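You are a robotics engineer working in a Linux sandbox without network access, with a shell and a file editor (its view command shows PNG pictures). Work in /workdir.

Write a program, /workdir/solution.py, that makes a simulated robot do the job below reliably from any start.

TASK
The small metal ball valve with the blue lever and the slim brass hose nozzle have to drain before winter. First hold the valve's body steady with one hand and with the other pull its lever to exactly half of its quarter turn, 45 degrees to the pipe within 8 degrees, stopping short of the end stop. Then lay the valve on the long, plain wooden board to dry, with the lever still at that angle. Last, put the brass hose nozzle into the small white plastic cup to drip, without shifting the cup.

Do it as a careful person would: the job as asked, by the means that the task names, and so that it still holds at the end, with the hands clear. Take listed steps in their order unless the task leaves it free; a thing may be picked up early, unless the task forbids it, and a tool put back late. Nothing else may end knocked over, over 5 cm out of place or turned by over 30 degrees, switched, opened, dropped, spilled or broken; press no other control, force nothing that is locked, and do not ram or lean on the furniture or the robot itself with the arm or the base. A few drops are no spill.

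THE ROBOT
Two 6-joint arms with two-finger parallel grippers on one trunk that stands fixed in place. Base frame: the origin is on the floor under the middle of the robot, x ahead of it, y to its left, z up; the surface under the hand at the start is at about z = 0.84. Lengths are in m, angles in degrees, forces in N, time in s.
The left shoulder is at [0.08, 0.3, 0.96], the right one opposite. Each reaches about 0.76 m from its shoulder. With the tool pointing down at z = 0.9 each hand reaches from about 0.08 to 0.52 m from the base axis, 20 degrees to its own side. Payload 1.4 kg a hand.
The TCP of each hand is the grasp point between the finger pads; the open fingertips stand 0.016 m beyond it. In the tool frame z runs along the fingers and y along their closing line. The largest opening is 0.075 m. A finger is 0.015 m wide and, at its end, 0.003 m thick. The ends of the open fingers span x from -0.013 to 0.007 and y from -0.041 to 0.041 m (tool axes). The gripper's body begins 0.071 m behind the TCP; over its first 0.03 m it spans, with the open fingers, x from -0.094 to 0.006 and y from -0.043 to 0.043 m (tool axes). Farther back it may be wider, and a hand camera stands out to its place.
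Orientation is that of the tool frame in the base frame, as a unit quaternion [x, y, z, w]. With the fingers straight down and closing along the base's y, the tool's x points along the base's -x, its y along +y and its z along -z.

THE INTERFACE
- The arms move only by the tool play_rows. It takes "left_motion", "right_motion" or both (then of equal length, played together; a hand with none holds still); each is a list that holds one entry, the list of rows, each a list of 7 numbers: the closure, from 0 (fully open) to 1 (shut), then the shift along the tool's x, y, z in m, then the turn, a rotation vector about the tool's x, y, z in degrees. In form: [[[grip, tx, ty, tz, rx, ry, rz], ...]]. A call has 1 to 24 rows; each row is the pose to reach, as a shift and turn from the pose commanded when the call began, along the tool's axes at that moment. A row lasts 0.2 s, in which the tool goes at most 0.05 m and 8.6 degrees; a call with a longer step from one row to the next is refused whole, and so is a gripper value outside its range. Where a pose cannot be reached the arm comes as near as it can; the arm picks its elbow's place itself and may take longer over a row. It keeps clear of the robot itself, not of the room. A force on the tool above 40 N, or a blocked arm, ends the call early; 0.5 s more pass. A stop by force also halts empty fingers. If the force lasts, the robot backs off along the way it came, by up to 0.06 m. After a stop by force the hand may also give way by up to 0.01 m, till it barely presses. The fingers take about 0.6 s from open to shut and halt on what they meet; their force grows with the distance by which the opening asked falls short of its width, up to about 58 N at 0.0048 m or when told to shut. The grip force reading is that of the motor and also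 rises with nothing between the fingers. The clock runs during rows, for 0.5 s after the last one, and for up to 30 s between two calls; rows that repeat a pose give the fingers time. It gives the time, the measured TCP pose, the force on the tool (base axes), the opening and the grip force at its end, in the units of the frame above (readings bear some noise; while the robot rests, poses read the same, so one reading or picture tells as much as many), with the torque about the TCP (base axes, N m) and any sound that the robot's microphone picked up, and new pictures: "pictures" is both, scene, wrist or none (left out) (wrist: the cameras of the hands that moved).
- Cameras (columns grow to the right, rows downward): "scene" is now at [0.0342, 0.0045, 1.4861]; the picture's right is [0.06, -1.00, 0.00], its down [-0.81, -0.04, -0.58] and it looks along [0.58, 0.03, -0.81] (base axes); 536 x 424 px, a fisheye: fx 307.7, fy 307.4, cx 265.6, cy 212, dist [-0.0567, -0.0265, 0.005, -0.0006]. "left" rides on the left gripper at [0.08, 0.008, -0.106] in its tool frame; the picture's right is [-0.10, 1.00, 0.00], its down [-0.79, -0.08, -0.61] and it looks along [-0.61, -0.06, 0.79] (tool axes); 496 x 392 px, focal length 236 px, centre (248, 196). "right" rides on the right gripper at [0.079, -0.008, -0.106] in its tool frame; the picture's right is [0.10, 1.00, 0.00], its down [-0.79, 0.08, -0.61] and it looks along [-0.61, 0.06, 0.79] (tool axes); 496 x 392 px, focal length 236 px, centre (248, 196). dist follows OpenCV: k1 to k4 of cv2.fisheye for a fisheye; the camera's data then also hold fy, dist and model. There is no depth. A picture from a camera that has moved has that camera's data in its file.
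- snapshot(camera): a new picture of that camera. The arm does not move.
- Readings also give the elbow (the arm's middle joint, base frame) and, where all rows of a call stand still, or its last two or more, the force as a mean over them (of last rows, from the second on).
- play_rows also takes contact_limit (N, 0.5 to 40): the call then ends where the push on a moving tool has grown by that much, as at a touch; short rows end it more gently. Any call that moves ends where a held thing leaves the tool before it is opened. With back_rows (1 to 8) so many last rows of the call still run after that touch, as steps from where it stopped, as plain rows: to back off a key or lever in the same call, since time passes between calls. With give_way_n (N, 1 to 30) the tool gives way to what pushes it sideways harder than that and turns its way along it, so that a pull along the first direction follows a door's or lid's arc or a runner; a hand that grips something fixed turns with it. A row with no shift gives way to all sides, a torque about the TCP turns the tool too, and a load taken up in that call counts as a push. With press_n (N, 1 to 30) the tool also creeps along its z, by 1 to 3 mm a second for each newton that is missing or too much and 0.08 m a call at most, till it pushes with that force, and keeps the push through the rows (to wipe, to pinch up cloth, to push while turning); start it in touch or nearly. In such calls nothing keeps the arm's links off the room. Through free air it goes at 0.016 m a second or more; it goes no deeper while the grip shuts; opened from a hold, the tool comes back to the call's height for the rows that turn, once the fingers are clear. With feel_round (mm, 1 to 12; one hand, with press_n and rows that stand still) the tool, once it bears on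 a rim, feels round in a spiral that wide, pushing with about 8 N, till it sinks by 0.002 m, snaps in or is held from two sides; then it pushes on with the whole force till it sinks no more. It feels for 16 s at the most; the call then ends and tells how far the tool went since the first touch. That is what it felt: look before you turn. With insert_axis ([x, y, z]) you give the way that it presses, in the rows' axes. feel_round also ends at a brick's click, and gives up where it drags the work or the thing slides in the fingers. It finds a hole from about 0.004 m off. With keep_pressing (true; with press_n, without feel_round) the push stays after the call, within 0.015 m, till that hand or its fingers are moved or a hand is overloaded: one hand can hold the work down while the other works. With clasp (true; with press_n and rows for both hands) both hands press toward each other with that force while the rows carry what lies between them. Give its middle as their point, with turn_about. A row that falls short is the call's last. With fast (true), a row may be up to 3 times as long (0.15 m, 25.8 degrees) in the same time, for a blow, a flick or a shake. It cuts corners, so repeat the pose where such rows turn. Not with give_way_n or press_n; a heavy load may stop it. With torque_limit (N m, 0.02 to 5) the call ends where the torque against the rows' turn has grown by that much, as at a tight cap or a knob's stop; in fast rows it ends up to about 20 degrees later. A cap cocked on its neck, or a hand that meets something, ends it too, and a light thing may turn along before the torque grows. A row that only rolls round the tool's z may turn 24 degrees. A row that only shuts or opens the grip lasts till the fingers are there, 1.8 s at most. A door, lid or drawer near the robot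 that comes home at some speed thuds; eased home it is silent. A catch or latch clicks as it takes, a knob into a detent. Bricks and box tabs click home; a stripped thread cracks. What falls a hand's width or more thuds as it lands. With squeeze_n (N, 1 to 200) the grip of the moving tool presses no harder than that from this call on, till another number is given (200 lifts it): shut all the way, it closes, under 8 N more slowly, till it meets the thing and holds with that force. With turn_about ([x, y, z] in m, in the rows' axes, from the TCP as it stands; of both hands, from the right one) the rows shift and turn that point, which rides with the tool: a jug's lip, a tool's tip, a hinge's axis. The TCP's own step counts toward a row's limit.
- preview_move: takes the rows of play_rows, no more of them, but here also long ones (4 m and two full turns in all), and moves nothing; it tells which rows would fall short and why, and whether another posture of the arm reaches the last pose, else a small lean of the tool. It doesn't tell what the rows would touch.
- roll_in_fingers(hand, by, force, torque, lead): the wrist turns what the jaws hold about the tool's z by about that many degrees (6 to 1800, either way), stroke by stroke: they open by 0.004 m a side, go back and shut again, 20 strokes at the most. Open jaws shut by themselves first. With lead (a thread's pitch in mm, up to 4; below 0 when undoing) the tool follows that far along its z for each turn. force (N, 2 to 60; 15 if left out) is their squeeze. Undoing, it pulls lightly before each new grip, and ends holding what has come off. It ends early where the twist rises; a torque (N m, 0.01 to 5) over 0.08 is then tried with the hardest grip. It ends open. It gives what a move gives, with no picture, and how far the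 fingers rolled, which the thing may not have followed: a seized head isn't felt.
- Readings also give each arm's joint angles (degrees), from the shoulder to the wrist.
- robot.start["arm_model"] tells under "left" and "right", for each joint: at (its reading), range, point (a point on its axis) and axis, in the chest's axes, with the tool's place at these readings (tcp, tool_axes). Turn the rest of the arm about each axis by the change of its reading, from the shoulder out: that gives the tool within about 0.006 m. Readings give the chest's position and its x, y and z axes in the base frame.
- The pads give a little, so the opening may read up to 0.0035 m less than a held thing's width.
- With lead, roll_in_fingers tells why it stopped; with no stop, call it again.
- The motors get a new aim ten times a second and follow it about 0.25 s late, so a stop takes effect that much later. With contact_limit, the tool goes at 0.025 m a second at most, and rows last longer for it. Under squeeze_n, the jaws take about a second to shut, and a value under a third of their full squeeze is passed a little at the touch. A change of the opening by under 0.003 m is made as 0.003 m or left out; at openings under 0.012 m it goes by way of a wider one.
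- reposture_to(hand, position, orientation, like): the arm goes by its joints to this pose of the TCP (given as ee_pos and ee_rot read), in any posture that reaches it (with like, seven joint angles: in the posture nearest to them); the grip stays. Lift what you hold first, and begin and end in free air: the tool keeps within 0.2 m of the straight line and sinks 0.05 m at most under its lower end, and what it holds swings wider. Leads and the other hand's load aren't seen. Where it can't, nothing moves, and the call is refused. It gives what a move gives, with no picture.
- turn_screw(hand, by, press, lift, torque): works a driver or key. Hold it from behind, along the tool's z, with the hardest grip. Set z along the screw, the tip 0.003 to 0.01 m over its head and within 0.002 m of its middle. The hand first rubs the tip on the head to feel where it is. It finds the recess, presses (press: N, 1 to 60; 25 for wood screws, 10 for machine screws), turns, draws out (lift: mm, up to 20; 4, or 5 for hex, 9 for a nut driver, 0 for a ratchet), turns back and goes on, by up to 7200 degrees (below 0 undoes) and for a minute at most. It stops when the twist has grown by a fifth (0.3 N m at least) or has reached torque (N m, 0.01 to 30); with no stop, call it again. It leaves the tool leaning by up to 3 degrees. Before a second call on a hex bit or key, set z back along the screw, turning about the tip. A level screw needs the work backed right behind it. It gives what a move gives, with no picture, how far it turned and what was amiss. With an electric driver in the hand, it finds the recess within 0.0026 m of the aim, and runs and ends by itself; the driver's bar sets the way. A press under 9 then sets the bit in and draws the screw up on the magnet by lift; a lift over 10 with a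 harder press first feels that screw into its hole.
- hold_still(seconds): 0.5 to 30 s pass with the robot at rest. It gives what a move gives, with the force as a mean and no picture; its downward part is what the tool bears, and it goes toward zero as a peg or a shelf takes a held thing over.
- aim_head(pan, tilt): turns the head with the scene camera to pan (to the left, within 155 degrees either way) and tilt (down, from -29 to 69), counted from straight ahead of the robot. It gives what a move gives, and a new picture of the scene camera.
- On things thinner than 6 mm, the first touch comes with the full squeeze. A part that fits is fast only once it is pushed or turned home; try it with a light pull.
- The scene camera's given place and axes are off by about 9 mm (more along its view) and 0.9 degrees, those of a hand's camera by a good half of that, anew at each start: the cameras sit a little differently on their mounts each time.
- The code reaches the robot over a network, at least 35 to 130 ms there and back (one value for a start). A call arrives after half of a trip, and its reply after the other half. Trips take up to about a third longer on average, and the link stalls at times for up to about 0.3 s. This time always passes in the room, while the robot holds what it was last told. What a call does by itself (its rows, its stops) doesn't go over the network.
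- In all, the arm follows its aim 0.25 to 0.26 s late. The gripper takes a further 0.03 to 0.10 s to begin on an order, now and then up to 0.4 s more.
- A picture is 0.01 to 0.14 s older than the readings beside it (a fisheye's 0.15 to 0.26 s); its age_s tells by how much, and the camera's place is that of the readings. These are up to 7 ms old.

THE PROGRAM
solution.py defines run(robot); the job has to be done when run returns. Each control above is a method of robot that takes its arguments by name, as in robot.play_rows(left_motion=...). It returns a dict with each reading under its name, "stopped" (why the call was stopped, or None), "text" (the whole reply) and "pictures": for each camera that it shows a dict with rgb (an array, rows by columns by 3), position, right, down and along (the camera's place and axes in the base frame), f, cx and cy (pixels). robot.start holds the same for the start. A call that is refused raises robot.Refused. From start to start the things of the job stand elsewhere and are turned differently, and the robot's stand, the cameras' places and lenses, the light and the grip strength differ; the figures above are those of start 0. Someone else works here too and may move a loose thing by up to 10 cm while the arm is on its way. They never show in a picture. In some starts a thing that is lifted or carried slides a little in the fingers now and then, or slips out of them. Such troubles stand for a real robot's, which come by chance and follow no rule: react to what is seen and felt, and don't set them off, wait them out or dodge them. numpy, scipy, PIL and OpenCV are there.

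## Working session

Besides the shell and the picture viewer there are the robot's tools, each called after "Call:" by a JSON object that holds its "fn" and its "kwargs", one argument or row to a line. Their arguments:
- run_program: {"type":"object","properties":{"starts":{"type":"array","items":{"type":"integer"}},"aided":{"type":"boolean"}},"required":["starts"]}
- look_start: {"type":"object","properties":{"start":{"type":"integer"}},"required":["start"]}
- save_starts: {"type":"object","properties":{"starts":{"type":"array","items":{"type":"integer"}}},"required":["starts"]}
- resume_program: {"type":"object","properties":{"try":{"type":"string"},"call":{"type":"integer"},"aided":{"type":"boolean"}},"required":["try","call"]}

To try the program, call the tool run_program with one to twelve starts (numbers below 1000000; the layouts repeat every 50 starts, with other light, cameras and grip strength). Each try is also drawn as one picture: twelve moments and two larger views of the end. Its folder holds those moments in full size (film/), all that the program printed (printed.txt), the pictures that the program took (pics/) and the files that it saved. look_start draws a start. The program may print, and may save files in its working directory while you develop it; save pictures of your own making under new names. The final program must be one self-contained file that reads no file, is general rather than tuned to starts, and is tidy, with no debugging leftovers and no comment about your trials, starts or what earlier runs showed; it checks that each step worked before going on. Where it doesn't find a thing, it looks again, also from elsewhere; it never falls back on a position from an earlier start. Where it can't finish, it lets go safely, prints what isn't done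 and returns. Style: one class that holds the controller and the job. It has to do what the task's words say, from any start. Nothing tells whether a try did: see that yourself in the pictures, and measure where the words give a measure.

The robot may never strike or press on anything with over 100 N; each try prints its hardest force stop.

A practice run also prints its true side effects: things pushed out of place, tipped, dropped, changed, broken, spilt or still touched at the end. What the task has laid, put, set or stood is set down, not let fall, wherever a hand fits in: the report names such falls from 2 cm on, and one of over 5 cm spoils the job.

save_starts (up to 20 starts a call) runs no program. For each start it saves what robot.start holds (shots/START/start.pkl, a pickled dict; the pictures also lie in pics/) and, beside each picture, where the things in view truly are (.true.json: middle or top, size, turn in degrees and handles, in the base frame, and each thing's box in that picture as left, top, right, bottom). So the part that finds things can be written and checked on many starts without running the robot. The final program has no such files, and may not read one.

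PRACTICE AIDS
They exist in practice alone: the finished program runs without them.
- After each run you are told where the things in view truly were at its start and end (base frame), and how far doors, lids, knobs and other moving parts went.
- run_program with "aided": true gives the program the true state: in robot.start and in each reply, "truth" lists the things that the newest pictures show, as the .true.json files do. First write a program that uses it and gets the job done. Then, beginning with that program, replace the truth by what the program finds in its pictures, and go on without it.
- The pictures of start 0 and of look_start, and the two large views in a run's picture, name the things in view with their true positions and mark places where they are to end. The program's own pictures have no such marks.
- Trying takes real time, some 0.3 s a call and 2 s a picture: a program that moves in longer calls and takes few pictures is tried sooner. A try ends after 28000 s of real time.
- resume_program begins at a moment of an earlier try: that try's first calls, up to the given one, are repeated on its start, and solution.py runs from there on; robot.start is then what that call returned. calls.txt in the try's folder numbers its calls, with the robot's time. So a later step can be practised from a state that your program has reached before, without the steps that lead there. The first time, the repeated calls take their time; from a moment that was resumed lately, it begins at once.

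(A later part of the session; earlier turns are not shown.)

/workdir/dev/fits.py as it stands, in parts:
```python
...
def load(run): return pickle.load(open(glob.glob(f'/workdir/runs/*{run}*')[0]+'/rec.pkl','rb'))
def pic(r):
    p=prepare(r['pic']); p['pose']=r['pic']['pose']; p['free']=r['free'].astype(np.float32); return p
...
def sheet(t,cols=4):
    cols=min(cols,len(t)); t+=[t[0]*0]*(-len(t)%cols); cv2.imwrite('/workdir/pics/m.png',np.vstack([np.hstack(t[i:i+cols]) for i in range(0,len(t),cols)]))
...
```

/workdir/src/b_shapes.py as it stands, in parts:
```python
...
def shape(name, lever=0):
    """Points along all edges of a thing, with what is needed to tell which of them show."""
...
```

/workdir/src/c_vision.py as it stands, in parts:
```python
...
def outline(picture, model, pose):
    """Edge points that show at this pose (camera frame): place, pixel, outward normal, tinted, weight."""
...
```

```bash
cd /workdir; awk '!/^ *\. \[/' runs/020_start4/log.txt | uniq | cut -c1-170 | head -330
```

```text
   TRUE ball valve ([0.545, -0.069, 0.862], 50.0, 0)
   TRUE ball valve lever 0.0
   TRUE oak shelf board ([0.428, 0.065, 0.85], -172.0, 0)
   TRUE hose nozzle ([0.738, -0.109, 0.882], -158.0, 0)
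   TRUE mixing cup ([0.62, 0.061, 0.873], -25.0, 0)
travel l [400 220 1010|160 10 180] miss [1, 2, -6] clear 147 #1
~ left hand out of reach, approached as far as the arm can: row 6 (row 6: joint 4 at its end (1 is at the shoulder); short by 0.008 m and 2.0 degrees)
travel l [400 170 1010|155 0 180] miss [17, -9, 5] clear 158 #3
travel l [330 360 1030|180 10 180] miss [-2, 2, 0] clear 172 #5
travel r [400 -220 1010|-160 10 -180] miss [1, -1, -5] clear 147 #6
~ right hand out of reach, approached as far as the arm can: row 6 (row 6: joint 4 at its end (1 is at the shoulder); short by 0.004 m and 1.0 degrees)
travel r [400 -170 1010|-155 0 -180] miss [12, 5, 3] clear 156 #8
travel r [400 -250 1010|180 15 180] miss [-1, 4, -4] clear 148 #10
travel r [330 -360 1030|180 10 180] miss [1, -2, 2] clear 175 #12
mount [-1.7  2.8  3.8] [-1.2  1.6  4.9]
> drain_valve t=15 #12
  > survey board valve nozzle cup t=15 #12
    fit0 board 0.32 [432 49 840|8 0 0] d [2, -31, 0]
    fit1 valve 0.50 [550 -73 840|51 0 0] d [40, 7, 0]
    fit2 nozzle 0.38 [747 -109 840|0 0 0] d [77, -109, 0]
    fit3 cup 0.69 [625 59 841|-1 0 0] d [35, -21, 1]
    fit4 board 0.33 [431 47 840|6 0 0] d [1, -33, 0]
    fit5 nozzle 0.44 [747 -112 840|0 0 0] d [77, -192, 0]
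    fit6 board 0.34 [430 53 840|10 0 0] d [0, -27, 0]
  board[430 53 840|10 0 0] valve[550 -73 840|51 0 0] nozzle[747 -112 840|0 0 0] cup[625 59 840|-1 0 0]
  > pick valve t=28 #18
    choose_grasp <valve right c0.00 o75 D [-31 0 21|180 40 180]>
    > view right valve 50.786 t=28 #18
      travel r [506 -127 985|-129 20 -180] miss [-3, -1, 4] clear 86 #19
      fit7 valve 0.63 [548 -64 839|50 0 -1] d [-2, 9, -1]
    head_error [0.002, -0.009, 0.0] [547 -63 840|50 0 0]
    choose_grasp <valve right c0.00 o75 D [-31 0 21|-180 40 -180]>
    > take <valve right c0.00 o75 D [-31 0 21|-180 40 -180]> t=34 #20
      travel r [505 -115 918|-130 40 -180] miss [1, 3, 0] clear 25 #21
      fit8 valve 0.53 [546 -69 842|50 1 -1] d [-1, -5, 2]
      settle r [516 -104 884|-129 39 -179] miss [0, 0, 0] clear 20 #24
      fit9 valve 0.50 [545 -68 843|50 1 -1] d [-2, 2, 0]
      settle r [525 -91 864|-129 39 -179] miss [2, 1, 0] clear 7 #27
      fit10 valve 0.56 [544 -67 843|50 1 -1] d [-1, 0, 0]
      settle r [525 -91 864|-129 39 -179] miss [2, 0, 0] clear 7 #28
         TRUE ball valve ([0.547, -0.07, 0.862], 51.0, 0)
      grip r 0.0257
         TRUE ball valve ([0.535, -0.075, 0.881], 51.0, 4)
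      fit11 valve 0.51 [533 -73 863|52 4 2] d [-1, -1, 12]
      hold [-29 0 21|179 41 180] 0.0257
  > set_lever t=44 #31
    = choose_posture [508 45 905|106 -11 -61]
       TRUE ball valve ([0.498, 0.037, 0.914], 106.0, 60)
    travel r [499 10 910|-34 28 -105] miss [6, 2, 4] clear 30 #32
       TRUE ball valve ([0.493, 0.034, 0.91], 106.0, 60)
    settle r [499 10 910|-34 28 -105] miss [1, -1, 0] clear 25 #33
       TRUE ball valve ([0.492, 0.034, 0.909], 106.0, 59)
    travel l [387 123 981|-131 -20 -114] miss [4, 0, 6] clear 98 #34
    settle l [414 92 963|-131 -20 -114] miss [2, -1, 3] clear 74 #36
    fit12 valve 0.62 [518 39 901|108 -11 -61] d [10, -6, -5]
    lever -2
    > pull_lever [518 39 900|108 -11 -60] 0 3 t=58 #37
      settle l [422 83 957|-128 -22 -113] miss [4, 0, 3] clear 66 #38
      settle l [441 63 946|-128 -22 -113] miss [1, -1, 1] clear 50 #42
      fit13 valve 0.60 [516 37 900|108 -11 -59] d [-2, -2, 0]
         TRUE ball valve ([0.492, 0.035, 0.909], 106.0, 59)
      settle l [454 44 937|-128 -23 -113] miss [2, 1, 0] clear 37 #47
      fit14 valve 0.60 [514 37 900|108 -10 -59] d [-2, 1, 0]
         TRUE ball valve ([0.492, 0.035, 0.908], 106.0, 59)
      settle l [453 44 937|-128 -23 -112] miss [-1, 0, 1] clear 38 #50
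         TRUE ball valve ([0.491, 0.035, 0.907], 106.0, 59)
      grip l 0.0138
         TRUE ball valve ([0.492, 0.035, 0.911], 106.0, 60)
         TRUE ball valve lever 44.9
      grip l 0.0335
    = pull_lever [514 37 900|108 -10 -59]
       TRUE ball valve ([0.492, 0.035, 0.91], 106.0, 60)
    settle l [419 82 959|-128 -22 -114] miss [0, 0, -1] clear 64 #56
    fit15 valve 0.61 [518 41 902|109 -11 -61] d [3, 3, 2]
    lever 42
       TRUE ball valve lever 44.8
    travel l [330 360 1030|180 10 180] miss [-2, -2, 0] clear 172 #59
  > lay_valve t=88 #59
    = choose_rest [428 62 860|10 0 0]
       TRUE ball valve ([0.437, 0.059, 0.953], 22.0, 3)
       TRUE ball valve ([0.424, 0.055, 0.934], 10.0, 3)
    travel r [399 57 929|-172 41 180] miss [-5, -3, 8] clear 56 #61
    fit16 valve 0.40 [423 60 916|11 -2 1] d [-1, 0, 12]
    hold [-29 0 21|179 41 -180] 0.0257
       TRUE ball valve ([0.428, 0.061, 0.911], 10.0, 3)
    settle r [399 57 914|-171 41 -180] miss [1, 2, 0] clear 34 #63
    > confirm board t=96 #63
      fit17 board 0.19 [426 84 840|14 0 0] d [-1, 22, 0]
      fit18 board 0.32 [573 -190 840|81 0 0] d [-17, -30, 0]
      ! drain_valve/lay_valve/confirm: RuntimeError('the board is not where it was')
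> recover t=96 #64
     TRUE ball valve ([0.429, 0.061, 0.911], 10.0, 3)
> drain_valve t=100 #65
  > survey board valve nozzle cup t=100 #65
       TRUE ball valve ([0.541, -0.069, 0.938], 50.0, 1)
    travel r [528 -90 945|-129 40 180] miss [-5, -2, -3] clear 80 #66
    fit19 board 0.35 [428 62 840|6 0 0] d [-2, -18, 0]
    fit20 nozzle 0.24 [756 -102 840|0 0 0] d [86, -102, 0]
    fit21 nozzle 0.28 [639 -34 856|47 82 180] d [20, 16, 0]
    fit22 cup 0.67 [622 68 840|-1 0 0] d [32, -12, 0]
    fit23 nozzle 0.38 [754 -105 840|0 0 0] d [84, -185, 0]
    fit24 nozzle 0.24 [637 -227 840|0 0 0] d [-33, -147, 0]
    fit25 nozzle 0.36 [749 -106 840|0 0 0] d [-1, 54, 0]
  board[428 62 840|6 0 0] nozzle[754 -105 840|0 0 0] cup[622 68 840|-1 0 0]
  > set_lever t=114 #74
    = choose_posture [509 38 906|100 -10 -62]
       TRUE ball valve ([0.497, 0.03, 0.904], 100.0, 60)
    travel r [496 5 911|-40 27 -104] miss [6, 0, -7] clear 21 #75
       TRUE ball valve ([0.49, 0.03, 0.897], 100.0, 59)
       TRUE ball valve ([0.491, 0.031, 0.911], 100.0, 62)
    settle r [496 5 911|-40 27 -104] miss [0, 0, 1] clear 28 #77
    travel l [395 131 978|-138 -19 -113] miss [0, 5, -4] clear 86 #78
    settle l [419 96 962|-138 -19 -113] miss [2, -2, 1] clear 71 #80
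    fit26 valve 0.63 [517 35 901|104 -12 -63] d [9, -4, -5]
    lever 42
    travel l [330 360 1030|180 10 180] miss [-3, 0, -4] clear 168 #83
  > lay_valve t=134 #83
    = choose_rest [428 62 860|6 0 0]
       TRUE ball valve ([0.438, 0.059, 0.966], 17.0, 5)
       TRUE ball valve ([0.426, 0.056, 0.943], 6.0, 4)
    travel r [399 59 929|-175 41 -180] miss [-5, -2, 16] clear 65 #85
    fit27 valve 0.38 [425 60 925|6 -3 1] d [-1, -1, 12]
    hold [-29 0 21|180 41 -180] 0.0257
       TRUE ball valve ([0.427, 0.06, 0.907], 6.0, 2)
    settle r [399 59 914|-174 41 -180] miss [-1, 0, -3] clear 30 #87
    > confirm board t=142 #87
      fit28 board 0.13 [425 70 840|9 0 0] d [-3, 9, 0]
      fit29 board 0.36 [522 -193 840|76 0 0] d [12, -33, 0]
      ! drain_valve/lay_valve/confirm: RuntimeError('the board is not where it was')
> recover t=142 #88
     TRUE ball valve ([0.546, -0.067, 0.914], 50.0, 1)
  travel r [528 -90 915|-129 40 180] miss [0, 1, 2] clear 56 #90
  > lower [528 -90 865|-129 40 180] t=150 #90
       TRUE ball valve ([0.546, -0.067, 0.888], 50.0, 1)
       TRUE ball valve ([0.548, -0.067, 0.875], 50.0, 1)
       TRUE ball valve ([0.546, -0.068, 0.869], 50.0, 1)
       TRUE ball valve ([0.546, -0.068, 0.864], 50.0, 1)
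       TRUE ball valve ([0.547, -0.068, 0.863], 50.0, 1)
       TRUE ball valve ([0.55, -0.066, 0.863], 50.0, 2)
       TRUE ball valve ([0.552, -0.065, 0.863], 50.0, 3)
     TRUE ball valve ([0.553, -0.064, 0.862], 50.0, 0)
  grip r 0.0307
  grip r 0.0497
> drain_valve t=164 #100
  > survey board valve nozzle cup t=164 #100
    travel r [330 -360 1030|180 10 180] miss [0, -2, 1] clear 173 #101
    fit30 board 0.31 [428 59 840|7 0 0] d [-2, -21, 0]
    fit31 valve 0.49 [554 -59 840|50 0 0] d [-36, 21, 0]
    fit32 valve 0.38 [693 -9 861|89 0 103] d [39, -10, 0]
    fit33 nozzle 0.39 [742 -99 840|0 0 0] d [72, -99, 0]
    fit34 nozzle 0.17 [760 -68 856|-82 82 -180] d [4, -26, 0]
    fit35 cup 0.68 [620 68 841|-1 0 0] d [30, -12, 1]
    fit36 board 0.32 [429 58 840|7 0 0] d [-1, -22, 0]
    fit37 nozzle 0.42 [744 -101 840|0 0 0] d [74, -181, 0]
    fit38 board 0.33 [428 63 840|9 0 0] d [-2, -17, 0]
  board[428 63 840|9 0 0] nozzle[744 -101 840|0 0 0] cup[620 68 840|-1 0 0] valve[554 -59 840|50 0 0]
  > pick valve t=195 #107
    choose_grasp <valve right c0.00 o75 D [-31 0 21|-180 40 -180]>
    > view right valve 49.566 t=195 #107
      travel r [514 -117 985|-130 28 -180] miss [1, -6, 2] clear 82 #108
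      fit39 valve 0.65 [555 -59 840|50 1 2] d [-3, 5, 0]
    head_error [0.002, -0.009, 0.0] [556 -59 840|50 0 0]
    choose_grasp <valve right c0.00 o75 D [-31 0 21|180 40 180]>
    > take <valve right c0.00 o75 D [-31 0 21|180 40 180]> t=202 #109
      travel r [513 -110 918|-130 40 -180] miss [3, 5, 1] clear 24 #110
      fit40 valve 0.59 [555 -65 843|49 1 1] d [-1, -6, 3]
      settle r [525 -100 884|-132 39 178] miss [-1, -1, -2] clear 20 #113
      fit41 valve 0.57 [553 -65 841|50 3 0] d [-2, 0, -1]
      settle r [533 -88 864|-130 37 -180] miss [1, 0, 0] clear 5 #116
      fit42 valve 0.60 [552 -63 843|49 1 0] d [-1, 2, 1]
      settle r [532 -86 864|-131 39 179] miss [2, -2, -1] clear 5 #117
         TRUE ball valve ([0.556, -0.067, 0.863], 48.0, 2)
      grip r 0.0257
         TRUE ball valve ([0.547, -0.071, 0.882], 48.0, 5)
      fit43 valve 0.48 [545 -68 863|47 4 4] d [1, -1, 13]
      hold [-31 0 21|-177 39 -178] 0.0257
  > set_lever t=214 #120
    = choose_posture [506 42 907|114 -14 -63]
       TRUE ball valve ([0.497, 0.03, 0.934], 114.0, 64)
       TRUE ball valve ([0.496, 0.03, 0.919], 114.0, 64)
    travel r [501 5 909|-26 25 -103] miss [5, 0, 8] clear 34 #122
       TRUE ball valve ([0.491, 0.03, 0.911], 114.0, 64)
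    settle r [501 5 909|-26 25 -103] miss [1, 1, 1] clear 27 #123
       TRUE ball valve ([0.491, 0.031, 0.911], 114.0, 64)
    travel l [374 101 983|-123 -17 -115] miss [-1, 0, 3] clear 97 #124
    settle l [405 74 965|-123 -17 -115] miss [1, 0, 1] clear 75 #126
    fit44 valve 0.60 [515 40 906|117 -13 -64] d [9, -3, -1]
    lever 42
       TRUE ball valve ([0.49, 0.031, 0.911], 114.0, 64)
       TRUE ball valve ([0.49, 0.031, 0.91], 114.0, 64)
    travel l [330 360 1030|180 10 180] miss [-2, -2, -1] clear 171 #129
  > lay_valve t=236 #129
    = choose_rest [428 63 860|9 0 0]
       TRUE ball valve ([0.444, 0.063, 0.944], 28.0, 5)
       TRUE ball valve ([0.423, 0.058, 0.931], 12.0, 4)
    travel r [398 58 929|-168 39 -178] miss [-5, -2, 5] clear 53 #131
    fit45 valve 0.36 [418 64 902|14 13 2] d [2, 4, 1]
    hold [-33 -1 24|-179 54 -176] 0.0257
       TRUE ball valve ([0.427, 0.056, 0.909], 7.0, 16)
       TRUE ball valve ([0.425, 0.053, 0.911], 8.0, 16)
       TRUE ball valve ([0.426, 0.057, 0.92], 8.0, 16)
    settle r [395 56 917|-170 54 -176] miss [1, 1, 1] clear 33 #135
    > confirm board t=246 #135
      fit46 board 0.08 [430 55 839|7 0 0] d [2, -7, -1]
      fit47 board 0.36 [517 -187 840|88 0 0] d [7, -27, 0]
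      ! drain_valve/lay_valve/confirm: RuntimeError('the board is not where it was')
> recover t=246 #136
     TRUE ball valve ([0.426, 0.057, 0.921], 8.0, 16)
> drain_valve t=250 #137
  > survey board valve nozzle cup t=250 #137
       TRUE ball valve ([0.547, -0.067, 0.956], 47.0, 3)
    travel r [536 -86 944|-132 39 178] miss [-8, -2, 13] clear 75 #138
       TRUE ball valve ([0.548, -0.066, 0.957], 47.0, 3)
    fit48 board 0.32 [429 58 840|5 0 0] d [-1, -22, 0]
    fit49 nozzle 0.19 [745 63 840|0 0 0] d [75, 143, 0]
    fit50 nozzle 0.25 [658 -223 856|15 82 180] d [28, 6, 0]
    fit51 cup 0.69 [622 68 841|-1 0 0] d [32, -12, 1]
       TRUE ball valve ([0.548, -0.067, 0.957], 47.0, 3)
    fit52 board 0.32 [429 59 840|8 0 0] d [-1, -21, 0]
    fit53 nozzle 0.19 [745 62 840|0 0 0] d [75, 62, 0]
       TRUE ball valve ([0.549, -0.067, 0.957], 47.0, 3)
    fit54 board 0.35 [428 62 840|8 0 0] d [-2, -18, 0]
    fit55 nozzle 0.13 [743 61 840|0 0 0] d [73, 61, 0]
    fit56 nozzle 0.21 [632 -226 840|0 0 0] d [-38, -306, 0]
  board[428 62 840|8 0 0] nozzle[658 -223 856|15 82 -180] cup[622 68 840|-1 0 0]
  > set_lever t=268 #146
    = choose_posture [524 -72 948|109 -4 -77]
       TRUE ball valve ([0.51, -0.079, 1.005], 123.0, 78)
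       TRUE ball valve ([0.504, -0.081, 0.955], 125.0, 81)
    travel r [513 -112 952|-17 12 -91] miss [8, 5, -1] clear 49 #148
       TRUE ball valve ([0.495, -0.084, 0.946], 125.0, 80)
       TRUE ball valve ([0.496, -0.087, 0.958], 125.0, 81)
    settle r [513 -112 952|-17 12 -91] miss [0, -1, 3] clear 53 #150
    travel l [386 8 981|-134 -9 -99] miss [0, 3, 0] clear 72 #152
    settle l [417 -24 974|-134 -9 -99] miss [-3, 1, 0] clear 60 #153
    fit57 valve 0.49 [526 -87 963|120 -8 -79] d [5, -20, 14]
    lever 46
       TRUE ball valve ([0.496, -0.088, 0.958], 125.0, 81)
    travel l [330 360 1030|180 10 180] miss [-1, -1, -3] clear 169 #156
  > lay_valve t=292 #156
    = choose_rest [428 62 860|8 0 0]
       TRUE ball valve ([0.486, 0.043, 0.99], 37.0, 17)
       TRUE ball valve ([0.418, 0.054, 0.941], 9.0, 18)
    travel r [395 56 932|-170 54 -176] miss [-5, -4, 4] clear 52 #158
       TRUE ball valve ([0.418, 0.054, 0.94], 9.0, 18)
    fit58 valve 0.44 [425 56 923|8 -16 -3] d [-5, -2, 24]
    hold [-31 0 21|-179 39 -179] 0.0257
       TRUE ball valve ([0.426, 0.057, 0.908], 9.0, 3)
    settle r [397 57 914|-170 39 -179] miss [0, -3, -2] clear 30 #160
    > confirm board t=302 #160
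      fit59 board 0.23 [425 78 840|11 0 0] d [-2, 16, 0]
      fit60 board 0.36 [533 -190 840|74 0 0] d [23, -30, 0]
      ! drain_valve/lay_valve/confirm: RuntimeError('the board is not where it was')
> recover t=302 #161
     TRUE ball valve ([0.427, 0.057, 0.908], 9.0, 3)
     TRUE ball valve ([0.552, -0.065, 0.913], 47.0, 2)
  travel r [536 -86 915|-132 39 178] miss [-3, 0, 1] clear 54 #163
  > lower [536 -86 864|-132 39 178] t=309 #163
       TRUE ball valve ([0.557, -0.063, 0.889], 47.0, 2)
       TRUE ball valve ([0.555, -0.064, 0.877], 47.0, 2)
       TRUE ball valve ([0.555, -0.066, 0.868], 47.0, 2)
       TRUE ball valve ([0.556, -0.066, 0.864], 47.0, 2)
       TRUE ball valve ([0.558, -0.065, 0.863], 47.0, 2)
       TRUE ball valve ([0.561, -0.063, 0.863], 47.0, 2)
       TRUE ball valve ([0.561, -0.064, 0.863], 47.0, 4)
     TRUE ball valve ([0.561, -0.063, 0.862], 47.0, 0)
  grip r 0.0307
  grip r 0.0497
> drain_valve t=323 #173
  > survey board valve nozzle cup t=323 #173
    travel r [330 -360 1030|180 10 180] miss [4, -4, -1] clear 171 #174
    fit61 board 0.32 [429 54 839|8 0 0] d [-1, -26, -1]
    fit62 valve 0.50 [562 -57 840|48 0 0] d [-28, 24, 0]
    fit63 valve 0.38 [690 -11 861|102 0 103] d [37, -8, 0]
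    fit64 nozzle 0.39 [743 -100 840|0 0 0] d [73, -100, 0]
    fit65 nozzle 0.17 [710 -40 856|-114 82 180] d [-23, -2, 0]
    fit66 cup 0.68 [621 67 841|-1 0 0] d [31, -13, 1]
    fit67 board 0.33 [429 57 840|6 0 0] d [-1, -23, 0]
    fit68 nozzle 0.44 [746 -101 840|0 0 0] d [76, -181, 0]
  board[429 57 840|6 0 0] nozzle[746 -101 840|0 0 0] cup[621 67 840|-1 0 0] valve[562 -57 840|48 0 0]
  > pick valve t=351 #178
    choose_grasp <valve right c0.00 o75 D [-31 0 21|-180 40 -180]>
    > view right valve 48.199 t=351 #178
      travel r [521 -114 985|-132 28 -180] miss [0, -5, 5] clear 84 #179
      fit69 valve 0.64 [564 -57 840|48 0 0] d [-4, 6, 0]
    head_error [0.002, -0.009, 0.0] [564 -57 840|48 0 0]
    choose_grasp <valve right c0.00 o75 D [-31 0 21|180 40 180]>
    > take <valve right c0.00 o75 D [-31 0 21|180 40 180]> t=358 #180
      travel r [519 -106 918|-132 40 -180] miss [1, 3, 0] clear 26 #181
      fit70 valve 0.60 [563 -62 842|47 2 -1] d [-1, -5, 2]
      settle r [531 -95 884|-133 38 -179] miss [1, 1, 0] clear 20 #185
      fit71 valve 0.58 [561 -60 842|47 2 0] d [-2, 1, 0]
      settle r [540 -83 864|-134 38 180] miss [2, 1, 0] clear 6 #189
      fit72 valve 0.60 [559 -61 843|48 1 1] d [-1, -1, 1]
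      settle r [539 -84 864|-133 39 179] miss [-1, 0, 1] clear 7 #194
         TRUE ball valve ([0.561, -0.062, 0.862], 46.0, 0)
      grip r 0.0257
         TRUE ball valve ([0.552, -0.066, 0.892], 46.0, 3)
      fit73 valve 0.47 [551 -63 874|46 4 2] d [4, 3, 11]
      hold [-36 -1 23|-179 38 -179] 0.0257
  > set_lever t=375 #197
    = choose_posture [509 41 905|114 -14 -63]
       TRUE ball valve ([0.501, 0.028, 0.948], 114.0, 64)
       TRUE ball valve ([0.501, 0.028, 0.92], 114.0, 64)
    travel r [506 -1 908|-27 26 -103] miss [7, 0, 10] clear 34 #199
       TRUE ball valve ([0.495, 0.027, 0.909], 114.0, 64)
    settle r [506 -1 908|-27 26 -103] miss [1, -1, -1] clear 22 #200
       TRUE ball valve ([0.494, 0.027, 0.909], 114.0, 64)
    travel l [377 99 982|-123 -17 -115] miss [-1, 4, 4] clear 96 #201
    settle l [408 72 964|-123 -17 -115] miss [2, -1, 0] clear 73 #203
    fit74 valve 0.60 [519 36 904|116 -12 -65] d [10, -6, -2]
    lever 43
       TRUE ball valve ([0.494, 0.027, 0.908], 114.0, 64)
    travel l [330 360 1030|180 10 180] miss [-2, -1, -1] clear 171 #206
  > lay_valve t=396 #206
    = choose_rest [429 57 860|6 0 0]
       TRUE ball valve ([0.451, 0.062, 0.935], 28.0, 5)
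       TRUE ball valve ([0.423, 0.053, 0.933], 7.0, 4)
    travel r [394 53 930|-173 38 -179] miss [-5, -1, 6] clear 54 #208
    fit75 valve 0.38 [424 56 915|7 -2 -1] d [-1, 0, 15]
    hold [-35 0 22|-180 38 178] 0.0257
       TRUE ball valve ([0.427, 0.055, 0.91], 7.0, 2)
    settle r [395 53 915|-174 38 178] miss [-1, 0, 0] clear 32 #210
    > confirm board t=405 #210
      fit76 board 0.20 [427 81 840|13 0 0] d [-2, 24, 0]
      fit77 board 0.33 [564 -201 840|75 0 0] d [-26, 39, 0]
      ! drain_valve/lay_valve/confirm: RuntimeError('the board is not where it was')
> recover t=405 #211
     TRUE ball valve ([0.428, 0.055, 0.91], 7.0, 2)
> drain_valve t=409 #212
```

```bash
cd /workdir; awk '!/^ *\. \[/' runs/020_start4/log.txt | uniq | cut -c1-170 | awk '/> drain_nozzle/{p=1} p' | head -150; ls runs/020_start4 runs/020_start4/pics | head -30; cat dev/fits.py
```

```text
> drain_nozzle t=620 #317
  > nozzle_in_cup t=620 #317
    > survey cup t=620 #317
      travel r [330 -360 1030|180 10 180] miss [-2, -1, 3] clear 175 #318
      fit117 cup 0.67 [622 67 841|-1 0 0] d [32, -13, 1]
    board[429 59 840|7 0 0] nozzle[657 -178 856|103 82 180] cup[622 67 840|-1 0 0] valve[431 63 860|5 0 0]
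  = nozzle_in_cup False
  > survey nozzle cup t=627 #320
    fit118 nozzle 0.37 [744 -100 840|0 0 0] d [74, 60, 0]
    fit119 nozzle 0.12 [455 64 876|7 82 180] d [-17, -21, 0]
    fit120 cup 0.69 [621 68 841|0 0 0] d [31, -12, 1]
    fit121 nozzle 0.46 [746 -102 840|0 0 0] d [76, -22, 0]
  board[429 59 840|7 0 0] nozzle[746 -102 840|0 0 0] cup[621 68 840|0 0 0] valve[431 63 860|5 0 0]
  > pick nozzle t=632 #324
    choose_grasp <nozzle right c1.05 o75 D [0 0 63|-160 65 -180]>
    > view right nozzle 20.000 t=632 #324
      travel r [586 -160 985|-160 36 -180] miss [-5, 1, 6] clear 133 #325
      fit122 nozzle 0.62 [756 -102 833|1 2 -2] d [11, 2, 5]
    head_error [0.002, -0.009, 0.0] [757 -100 840|1 0 0]
    choose_grasp <nozzle right c3.66 o75 D [0 0 63|-161 70 -180]>
    > take <nozzle right c3.66 o75 D [0 0 63|-161 70 -180]> t=635 #326
      travel r [708 -118 937|-160 70 -180] miss [2, 1, 7] clear 38 #327
      fit123 nozzle 0.69 [746 -101 842|2 -1 1] d [-11, -1, 2]
      settle r [723 -111 913|-162 71 177] miss [-1, 0, -3] clear 8 #332
      fit124 nozzle 0.61 [790 -77 832|0 -1 1] d [43, 24, -10]
      ~ right hand out of reach, approached as far as the arm can: row 5 (row 5: the arm is stretched; short by 0.017 m and 0.0 degrees)
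      ~ right hand out of reach, approached as far as the arm can: row 1 (row 1: the arm is stretched; short by 0.009 m and 0.0 degrees)
      ~ right hand out of reach, approached as far as the arm can: row 1 (row 1: the arm is stretched; short by 0.008 m and 0.0 degrees)
      settle r [789 -78 895|-162 71 178] miss [-15, -8, 4] clear -3 #337
      fit125 nozzle 0.57 [772 -85 846|1 0 2] d [-18, -8, 13]
      settle r [771 -87 909|-166 71 174] miss [-1, 1, -11] clear -3 #342
         TRUE hose nozzle ([0.734, -0.101, 0.888], -161.0, 1)
      grip r 0.0104
      ! drain_nozzle/pick/take: RuntimeError('the fingers missed the nozzle')
> recover t=651 #343
     TRUE hose nozzle ([0.731, -0.103, 0.883], -161.0, 0)
  grip r 0.0404
  travel r [330 -360 1030|180 10 180] miss [3, -3, 0] clear 172 #347
> drain_nozzle t=661 #347
  > nozzle_in_cup t=661 #347
    > survey cup t=661 #347
      fit126 cup 0.68 [621 67 841|-1 0 0] d [31, -13, 1]
    board[429 59 840|7 0 0] nozzle[772 -86 840|1 0 0] cup[621 67 840|-1 0 0] valve[431 63 860|5 0 0]
  = nozzle_in_cup False
  > survey nozzle cup t=662 #349
    fit127 nozzle 0.38 [736 -93 840|0 0 0] d [66, 67, 0]
    fit128 nozzle 0.41 [809 -109 856|-15 82 180] d [19, -18, 0]
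    fit129 cup 0.69 [621 67 841|0 0 0] d [31, -12, 1]
  board[429 59 840|7 0 0] nozzle[809 -109 856|-15 82 180] cup[621 68 840|0 0 0] valve[431 63 860|5 0 0]
  > pick nozzle t=664 #351
    choose_grasp <nozzle right c99.52 o46 D [-11 0 62|-180 63 -180]>
    > view right nozzle -14.548 t=664 #351
      travel r [578 -100 985|-179 36 -180] miss [-6, -2, 3] clear 117 #352
      fit130 nozzle 0.68 [720 -100 852|0 -2 0] d [-50, -2, 0]
    head_error [0.002, -0.009, 0.0] [719 -100 840|0 0 0]
    choose_grasp <nozzle right c0.19 o75 D [0 0 63|-160 60 -180]>
    > take <nozzle right c0.19 o75 D [0 0 63|-160 60 -180]> t=671 #353
      travel r [674 -116 946|-160 60 -180] miss [3, 4, -4] clear 33 #354
      fit131 nozzle 0.71 [730 -105 846|2 1 -2] d [12, -4, 6]
      settle r [711 -111 922|-156 58 -178] miss [0, -1, -1] clear 23 #357
      fit132 nozzle 0.74 [730 -104 844|8 4 -2] d [2, 1, -3]
      ~ right hand out of reach, approached as far as the arm can: row 2 (row 2: the arm is stretched; short by 0.008 m and 2.0 degrees)
      ~ right hand out of reach, approached as far as the arm can: row 1 (row 1: the arm is stretched; short by 0.006 m and 0.0 degrees)
      ~ right hand out of reach, approached as far as the arm can: row 1 (row 1: the arm is stretched; short by 0.005 m and 0.0 degrees)
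      ~ right hand out of reach, approached as far as the arm can: row 1 (row 1: the arm is stretched; short by 0.006 m and 0.0 degrees)
      settle r [734 -102 907|-152 56 -180] miss [-5, -2, 3] clear 23 #362
      fit133 nozzle 0.75 [732 -105 845|13 3 -2] d [0, 0, 1]
      ~ right hand out of reach, approached as far as the arm can: row 2 (row 2: the arm is stretched; short by 0.006 m and 5.0 degrees)
      ~ right hand out of reach, approached as far as the arm can: row 1 (row 1: the arm is stretched; short by 0.005 m and 4.0 degrees)
      ~ right hand out of reach, approached as far as the arm can: row 1 (row 1: the arm is stretched; short by 0.006 m and 4.0 degrees)
      ~ right hand out of reach, approached as far as the arm can: row 1 (row 1: the arm is stretched; short by 0.005 m and 3.0 degrees)
      settle r [734 -102 908|-147 57 -179] miss [-6, -2, -1] clear 22 #367
         TRUE hose nozzle ([0.731, -0.101, 0.883], -157.0, 0)
      grip r 0.0173
      ~ right hand out of reach, approached as far as the arm can: row 2 (row 2: the arm is stretched; short by 0.008 m and 0.0 degrees)
      fit134 nozzle 0.70 [732 -104 845|10 1 -3] d [5, 3, 1]
      hold [-5 -3 62|-163 60 177] 0.0173
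  > stand_nozzle t=686 #370
    > view right cup 50.000 t=686 #370
         TRUE hose nozzle ([0.533, -0.045, 0.953], -137.0, 24)
      travel r [538 -32 985|-130 36 -180] miss [-2, -7, -9] clear 74 #371
         TRUE hose nozzle ([0.533, -0.045, 0.954], -137.0, 24)
      fit135 cup 0.18 [566 114 820|0 -2 1] d [-57, 46, -20]
      ! drain_nozzle/stand_nozzle/view: RuntimeError('the cup is not where it was')
> recover t=690 #372
     TRUE hose nozzle ([0.713, -0.097, 0.934], -155.0, 0)
  travel r [729 -104 957|-149 57 -179] miss [-17, 4, 2] clear 57 #374
  > lower [729 -104 907|-149 57 -179] t=694 #374
    ~ right hand out of reach, approached as far as the arm can: row 2 (row 2: the arm is stretched; short by 0.005 m and 0.0 degrees)
       TRUE hose nozzle ([0.714, -0.097, 0.934], -155.0, 0)
    ~ right hand out of reach, approached as far as the arm can: row 4 (row 4: the arm is stretched; short by 0.005 m and 0.0 degrees)
       TRUE hose nozzle ([0.721, -0.097, 0.931], -156.0, 1)
  ~ heard: thud
     TRUE hose nozzle ([0.824, 0.157, 0.079], 71.0, 39)
  grip r 0.0223
     TRUE hose nozzle ([0.837, 0.204, 0.01], -16.0, 98)
  grip r 0.0413
> drain_nozzle t=701 #379
  > nozzle_in_cup t=701 #379
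    > survey cup t=701 #379
      travel r [330 -360 1030|180 10 180] miss [5, -2, 0] clear 173 #380
      fit136 cup 0.69 [622 68 841|0 0 0] d [32, -12, 1]
    board[429 59 840|7 0 0] cup[622 68 840|0 0 0] valve[431 63 860|5 0 0]
  = nozzle_in_cup False
  > survey nozzle cup t=706 #382
    fit137 nozzle 0.18 [747 74 840|0 0 0] d [77, 314, 0]
    fit138 nozzle 0.20 [803 -55 856|-102 82 180] d [-18, -14, 0]
    fit139 cup 0.68 [622 68 841|0 0 0] d [32, -12, 1]
    fit140 nozzle 0.18 [682 -315 840|0 0 0] d [12, -235, 0]
    fit141 nozzle 0.18 [774 -36 840|0 0 0] d [104, 124, 0]
    fit142 nozzle 0.17 [682 -314 840|0 0 0] d [12, -74, 0]
    ! drain_nozzle/survey: RuntimeError('the nozzle is not in sight')
> recover t=716 #390
> drain_nozzle t=717 #391
  > nozzle_in_cup t=717 #391
    > survey cup t=717 #391
      fit143 cup 0.69 [620 68 841|-1 0 0] d [30, -12, 1]
    board[429 59 840|7 0 0] cup[620 68 840|-1 0 0] valve[431 63 860|5 0 0] nozzle[803 -55 856|-102 82 -180]
  = nozzle_in_cup False
  > survey nozzle cup t=718 #393
    fit144 nozzle 0.18 [788 -35 840|0 0 0] d [118, 205, 0]
    fit145 nozzle 0.24 [758 96 856|152 82 180] d [-35, -3, 0]
    fit146 cup 0.69 [621 68 841|-1 0 0] d [31, -12, 1]
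    fit147 nozzle 0.18 [683 -315 840|0 0 0] d [13, -235, 0]
    fit148 nozzle 0.16 [773 -37 840|0 0 0] d [103, 43, 0]
    fit149 nozzle 0.17 [681 -315 840|0 0 0] d [11, -75, 0]
  board[429 59 840|7 0 0] cup[621 68 840|-1 0 0] valve[431 63 860|5 0 0] nozzle[758 96 856|152 82 -180]
  > pick nozzle t=728 #401
    choose_grasp <nozzle left c109.87 o46 - [-7 0 39|0 32 0]>
    > view left nozzle -27.529 t=728 #401
      travel l [601 156 985|158 36 -180] miss [-3, 4, 0] clear 66 #402
      fit150 nozzle 0.17 [816 68 842|60 82 -180] d [-1, -44, -3]
      ! drain_nozzle/pick/view: RuntimeError('the nozzle is not where it was')
> recover t=731 #403
  grip l 0.0745
  travel l [330 360 1030|180 10 180] miss [1, -3, -3] clear 169 #407
> drain_nozzle t=740 #407
  > nozzle_in_cup t=740 #407
    > survey cup t=740 #407
      fit151 cup 0.67 [620 68 841|0 0 0] d [30, -12, 1]
    board[429 59 840|7 0 0] cup[620 68 840|0 0 0] valve[431 63 860|5 0 0] nozzle[758 96 856|152 82 -180]
  = nozzle_in_cup False
  > survey nozzle cup t=741 #409
    fit152 nozzle 0.21 [786 -35 840|0 0 0] d [116, 205, 0]
    fit153 nozzle 0.24 [878 -16 856|28 82 -180] d [11, -35, 0]
    fit154 cup 0.66 [622 68 840|-1 0 0] d [32, -12, 0]
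    fit155 nozzle 0.19 [789 -35 840|0 0 0] d [119, 45, 0]
    fit156 nozzle 0.16 [781 -34 840|0 0 0] d [111, 206, 0]
    fit157 nozzle 0.16 [680 -314 840|0 0 0] d [10, -74, 0]
    ! drain_nozzle/survey: RuntimeError('the nozzle is not in sight')
runs/020_start4:
calls.txt
film
film.png
log.txt
pics
printed.txt
rec.pkl
solution.py

runs/020_start4/pics:
000_left.json
000_left.png
000_right.json
000_right.png
000_scene.json
000_scene.png
002_left.json
002_left.png
004_left.json
004_left.png
008_right.json
008_right.png
010_right.json
010_right.png
013_right.json
013_right.png
015_scene.json
015_scene.png
016_scene.json
# python3 dev/fits.py run idx... -> overlay montage
import sys,pickle,glob; sys.path.insert(0,'/workdir')
for f in ('a_head','b_shapes','c_vision'): exec(open(f'/workdir/src/{f}.py').read())
def load(run): return pickle.load(open(glob.glob(f'/workdir/runs/*{run}*')[0]+'/rec.pkl','rb'))
def pic(r):
    p=prepare(r['pic']); p['pose']=r['pic']['pose']; p['free']=r['free'].astype(np.float32); return p
def tile(r,label,pose=None,W=380,H=380):
    p=pic(r); M=shape(r['name'],r['lever'] if r['name']=='valve' else 0); T=inv(p['pose'])@(r['pose'] if pose is None else pose)
    u=outline(p,M,T)[1]; c=(u.min(0)+u.max(0))/2; k=min(5,W/max(60,1.5*np.ptp(u,axis=0).max())); k=max(k,.8)
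    c=c.clip([W/k/3,H/k/3],[p['rgb'].shape[1]-W/k/3,p['rgb'].shape[0]-H/k/3])
    A=np.array([[k,0,W/2-k*c[0]],[0,k,H/2-k*c[1]]]); rgb=p['rgb'].copy(); rgb[...,1][~r['free']]//=2; rgb[...,1][~r['free']]+=40
    im=cv2.warpAffine(rgb,A,(W,H),flags=cv2.INTER_CUBIC)
    for q in u*k+A[:,2]: cv2.circle(im,(int(q[0]*16),int(q[1]*16)),16,(255,0,255),-1,cv2.LINE_AA,4)
    cv2.putText(im,label,(3,15),0,.5,(255,0,0),1,16); return im[...,::-1]
def sheet(t,cols=4):
    cols=min(cols,len(t)); t+=[t[0]*0]*(-len(t)%cols); cv2.imwrite('/workdir/pics/m.png',np.vstack([np.hstack(t[i:i+cols]) for i in range(0,len(t),cols)]))
if __name__=='__main__':
    t=[]
    for a in sys.argv[1:]:
        if '_' in a: R=load(a); run=a
        else: t.append(tile(R[int(a)],f"{run} {a} {R[int(a)]['score']:.2f}"))
    sheet(t)
```

```bash
cd /workdir; python3 dev/fits.py 020_start4 0 17 18 122 123 124 125 132 133 134 135 128
```

```text
(no output)
```

View /workdir/pics/m.png

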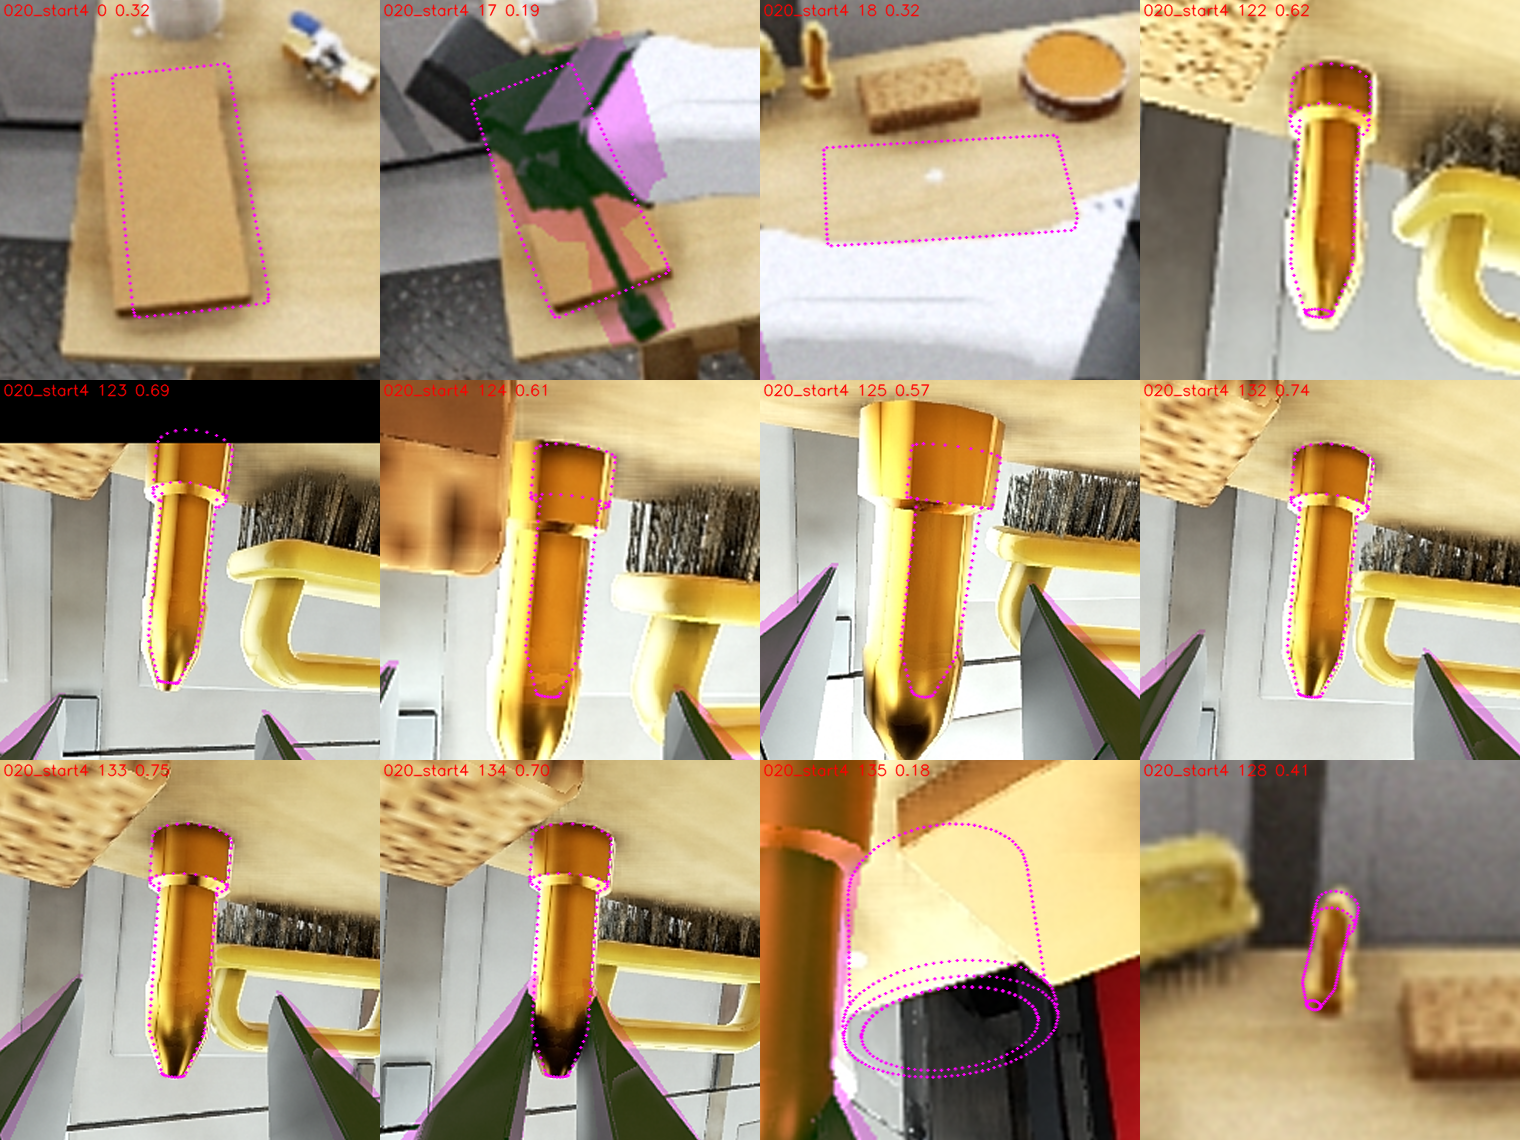

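View /workdir/runs/020_start4/pics/015_scene.png

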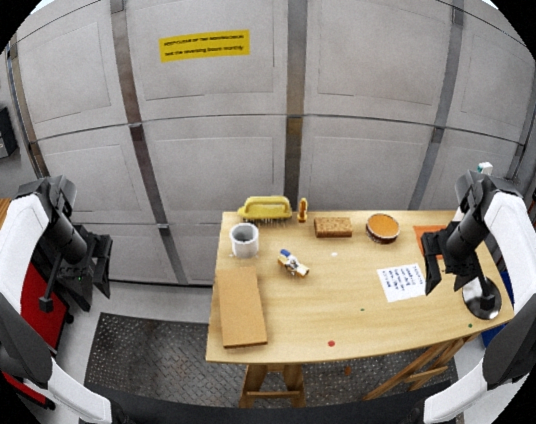

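```bash
cd /workdir; cat > dev/full.py <<'E'
# python3 dev/full.py run idx... -> whole pictures with the fit
import sys; sys.argv=sys.argv; exec(open('/workdir/dev/fits.py').read().split("if __name__")[0])
t=[]
for a in sys.argv[1:]:
    if '_' in a: R=load(a); run=a; continue
    r=R[int(a)]; p=pic(r); M=shape(r['name'],r['lever'] if r['name']=='valve' else 0)
    im=p['rgb'].copy(); im[...,1][~r['free']]//=2; im=np.ascontiguousarray(im)
    for q in outline(p,M,inv(p['pose'])@r['pose'])[1]: cv2.circle(im,(int(q[0]),int(q[1])),0,(255,0,255),-1)
    if r['poses'] is not None:
        for q in outline(p,M,inv(p['pose'])@r['poses'][len(r['poses'])//2])[1]: cv2.circle(im,(int(q[0]),int(q[1])),0,(0,255,0),-1)
    im=cv2.resize(im,(536,424)); cv2.putText(im,f"{run} {a} {r['score']:.2f}",(3,15),0,.5,(255,0,0),1,16); t.append(im[...,::-1])
sheet(t,3)
E
python3 dev/full.py 020_start4 135 124 17; awk '!/^ *\. \[/' runs/020_start1/log.txt | uniq | cut -c1-170 | awk '/> drain_nozzle/{p=1} p' | head -40;  awk '!/^ *\. \[/' runs/020_start7/log.txt | uniq | cut -c1-170 | awk '/> drain_nozzle/{p=1} p' | head -70
```

```text
> drain_nozzle t=144 #105
  > nozzle_in_cup t=144 #105
    > survey cup t=144 #105
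      travel r [330 -360 1030|180 10 180] miss [4, 0, -1] clear 171 #106
      fit23 cup 0.68 [616 90 840|1 0 0] d [26, 10, 0]
    board[459 81 840|63 0 0] nozzle[716 40 840|0 0 0] cup[616 90 840|1 0 0] valve[466 88 860|66 0 0]
  = nozzle_in_cup False
  > survey nozzle cup t=149 #108
    fit24 nozzle 0.50 [716 39 840|0 0 0] d [46, 39, 0]
    fit25 cup 0.68 [616 90 840|1 0 0] d [26, 10, 0]
  board[459 81 840|63 0 0] nozzle[716 39 840|0 0 0] cup[616 90 840|1 0 0] valve[466 88 860|66 0 0]
  > pick nozzle t=151 #110
    choose_grasp <nozzle left c4.07 o75 D [0 0 63|-170 70 -180]>
    > view left nozzle 10.000 t=151 #110
      travel l [576 95 985|158 36 180] miss [-5, 1, 5] clear 67 #111
      fit26 nozzle 0.56 [762 0 827|0 -1 1] d [45, -40, -14]
    head_error [0.0, 0.012, -0.0] [761 -1 840|0 0 0]
    choose_grasp <nozzle right c48.90 o75 D [0 0 63|-160 70 -180]>
    ! drain_nozzle/pick: RuntimeError('the nozzle is out of reach')
> recover t=155 #112
  grip l 0.0749
  travel l [330 360 1030|180 10 180] miss [1, 0, 2] clear 175 #116
> drain_nozzle t=164 #116
  > nozzle_in_cup t=164 #116
    > survey cup t=164 #116
      fit27 cup 0.68 [616 90 840|1 0 0] d [26, 10, 0]
    board[459 81 840|63 0 0] nozzle[761 -1 840|0 0 0] cup[616 90 840|1 0 0] valve[466 88 860|66 0 0]
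  = nozzle_in_cup False
  > survey nozzle cup t=165 #118
    fit28 nozzle 0.51 [716 39 840|0 0 0] d [46, 39, 0]
    fit29 nozzle 0.18 [458 109 876|65 82 180] d [11, -9, 0]
    fit30 cup 0.68 [616 90 840|1 0 0] d [26, 10, 0]
  board[459 81 840|63 0 0] nozzle[716 39 840|0 0 0] cup[616 90 840|1 0 0] valve[466 88 860|66 0 0]
  > pick nozzle t=166 #120
    choose_grasp <nozzle left c4.06 o75 D [0 0 63|-170 70 -180]>
    > view left nozzle 10.000 t=166 #120
      travel l [576 95 985|158 36 180] miss [-4, 1, 6] clear 68 #121
      fit31 nozzle 0.59 [806 -27 870|-31 80 180] d [54, -45, 1]
    head_error [0.0, 0.012, -0.0] [806 -27 856|-31 82 180]
    choose_grasp <nozzle left c117.62 o46 - [-7 0 39|0 -48 180]>
> drain_nozzle t=209 #134
  > nozzle_in_cup t=209 #134
    > survey cup t=209 #134
      travel r [330 -360 1030|180 10 180] miss [5, -1, 2] clear 174 #135
      fit30 cup 0.71 [588 223 841|0 0 0] d [-2, -17, 1]
    board[456 145 840|95 0 0] nozzle[592 38 840|0 0 0] cup[588 223 840|0 0 0] valve[468 98 860|52 0 0]
  = nozzle_in_cup False
  > survey nozzle cup t=215 #137
    fit31 nozzle 0.28 [513 53 860|0 0 0] d [3, -27, 0]
    fit32 cup 0.71 [588 223 841|0 0 0] d [-2, -17, 1]
    fit33 nozzle 0.23 [343 -380 840|0 0 0] d [-7, 20, 0]
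    fit34 nozzle 0.25 [510 50 860|0 0 0] d [-160, 130, 20]
    fit35 nozzle 0.24 [515 52 860|0 0 0] d [5, -28, 0]
  board[456 145 840|95 0 0] nozzle[513 53 860|0 0 0] cup[588 223 840|0 0 0] valve[468 98 860|52 0 0]
  > pick nozzle t=222 #145
    choose_grasp <nozzle left c0.00 o75 D [0 0 63|130 50 -180]>
    > view left nozzle -50.000 t=222 #145
      travel l [468 107 985|130 20 180] miss [-4, 4, -1] clear 52 #146
      fit36 nozzle 0.13 [488 97 856|-1 1 -4] d [-25, 46, -4]
      ! drain_nozzle/pick/view: RuntimeError('the nozzle is not where it was')
> recover t=225 #147
  grip l 0.075
  ~ left hand out of reach, approached as far as the arm can: row 8 (row 8: joint 4 at its end (1 is at the shoulder); short by 0.005 m and 0.0 degrees)
  travel l [330 360 1030|180 10 180] miss [1, 1, 0] clear 172 #151
> drain_nozzle t=234 #151
  > nozzle_in_cup t=234 #151
    > survey cup t=234 #151
      fit37 cup 0.66 [588 222 841|0 0 0] d [-2, -18, 1]
    board[456 145 840|95 0 0] nozzle[513 53 860|0 0 0] cup[588 222 840|0 0 0] valve[468 98 860|52 0 0]
  = nozzle_in_cup False
  > survey nozzle cup t=236 #153
    fit38 nozzle 0.29 [511 53 860|0 0 0] d [1, -27, 0]
    fit39 nozzle 0.50 [785 -33 856|87 82 -180] d [33, 6, 0]
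    fit40 cup 0.66 [588 222 841|0 0 0] d [-2, -18, 1]
  board[456 145 840|95 0 0] nozzle[785 -33 856|87 82 180] cup[588 222 840|0 0 0] valve[468 98 860|52 0 0]
  > pick nozzle t=237 #155
    choose_grasp <nozzle right c232.51 o46 - [-11 0 62|-180 63 -180]>
    > view right nozzle 87.472 t=237 #155
      travel r [582 -137 985|-163 36 -180] miss [-3, -3, 2] clear 130 #156
      fit41 nozzle 0.38 [842 -132 853|-90 82 178] d [57, -15, -3]
    head_error [-0.007, -0.019, -0.0] [842 -132 856|-87 82 180]
    choose_grasp <nozzle left c362.51 o46 D [-11 0 62|-180 63 -180]>
    ! drain_nozzle/pick: RuntimeError('the nozzle is out of reach')
> recover t=245 #157
  grip r 0.0747
  travel r [330 -360 1030|180 10 180] miss [-3, 1, 2] clear 174 #161
> drain_nozzle t=256 #161
  > nozzle_in_cup t=256 #161
    > survey cup t=256 #161
      fit42 cup 0.67 [588 222 841|0 0 0] d [-2, -17, 1]
    board[456 145 840|95 0 0] nozzle[842 -132 856|-87 82 180] cup[588 223 840|0 0 0] valve[468 98 860|52 0 0]
  = nozzle_in_cup False
  > survey nozzle cup t=257 #163
    fit43 nozzle 0.23 [507 52 860|0 0 0] d [-3, -28, 0]
    fit44 nozzle 0.50 [784 -32 855|87 82 -180] d [32, 6, 0]
    fit45 cup 0.67 [588 223 840|0 0 0] d [-2, -17, 0]
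  board[456 145 840|95 0 0] nozzle[784 -32 856|87 82 -180] cup[588 223 840|0 0 0] valve[468 98 860|52 0 0]
  > pick nozzle t=258 #165
    choose_grasp <nozzle right c231.32 o46 - [-11 0 62|-180 63 -180]>
    > view right nozzle 87.381 t=258 #165
      travel r [582 -137 985|-163 36 -180] miss [0, -1, 8] clear 136 #166
      fit46 nozzle 0.37 [822 -135 863|-89 84 176] d [36, -19, -4]
    head_error [-0.007, -0.019, -0.0] [822 -135 856|-85 82 -180]
    choose_grasp <nozzle left c313.78 o46 D [-11 0 62|-180 63 -180]>
    ! drain_nozzle/pick: RuntimeError('the nozzle is out of reach')
> recover t=266 #167
  grip r 0.0747
  ~ right hand out of reach, approached as far as the arm can: row 5 (row 5: the arm can't take that pose from this posture; short by 0.011 m and 1.0 degr
  travel r [330 -360 1030|180 10 180] miss [208, 202, 106] clear 278 #171
> drain_nozzle t=273 #171
```

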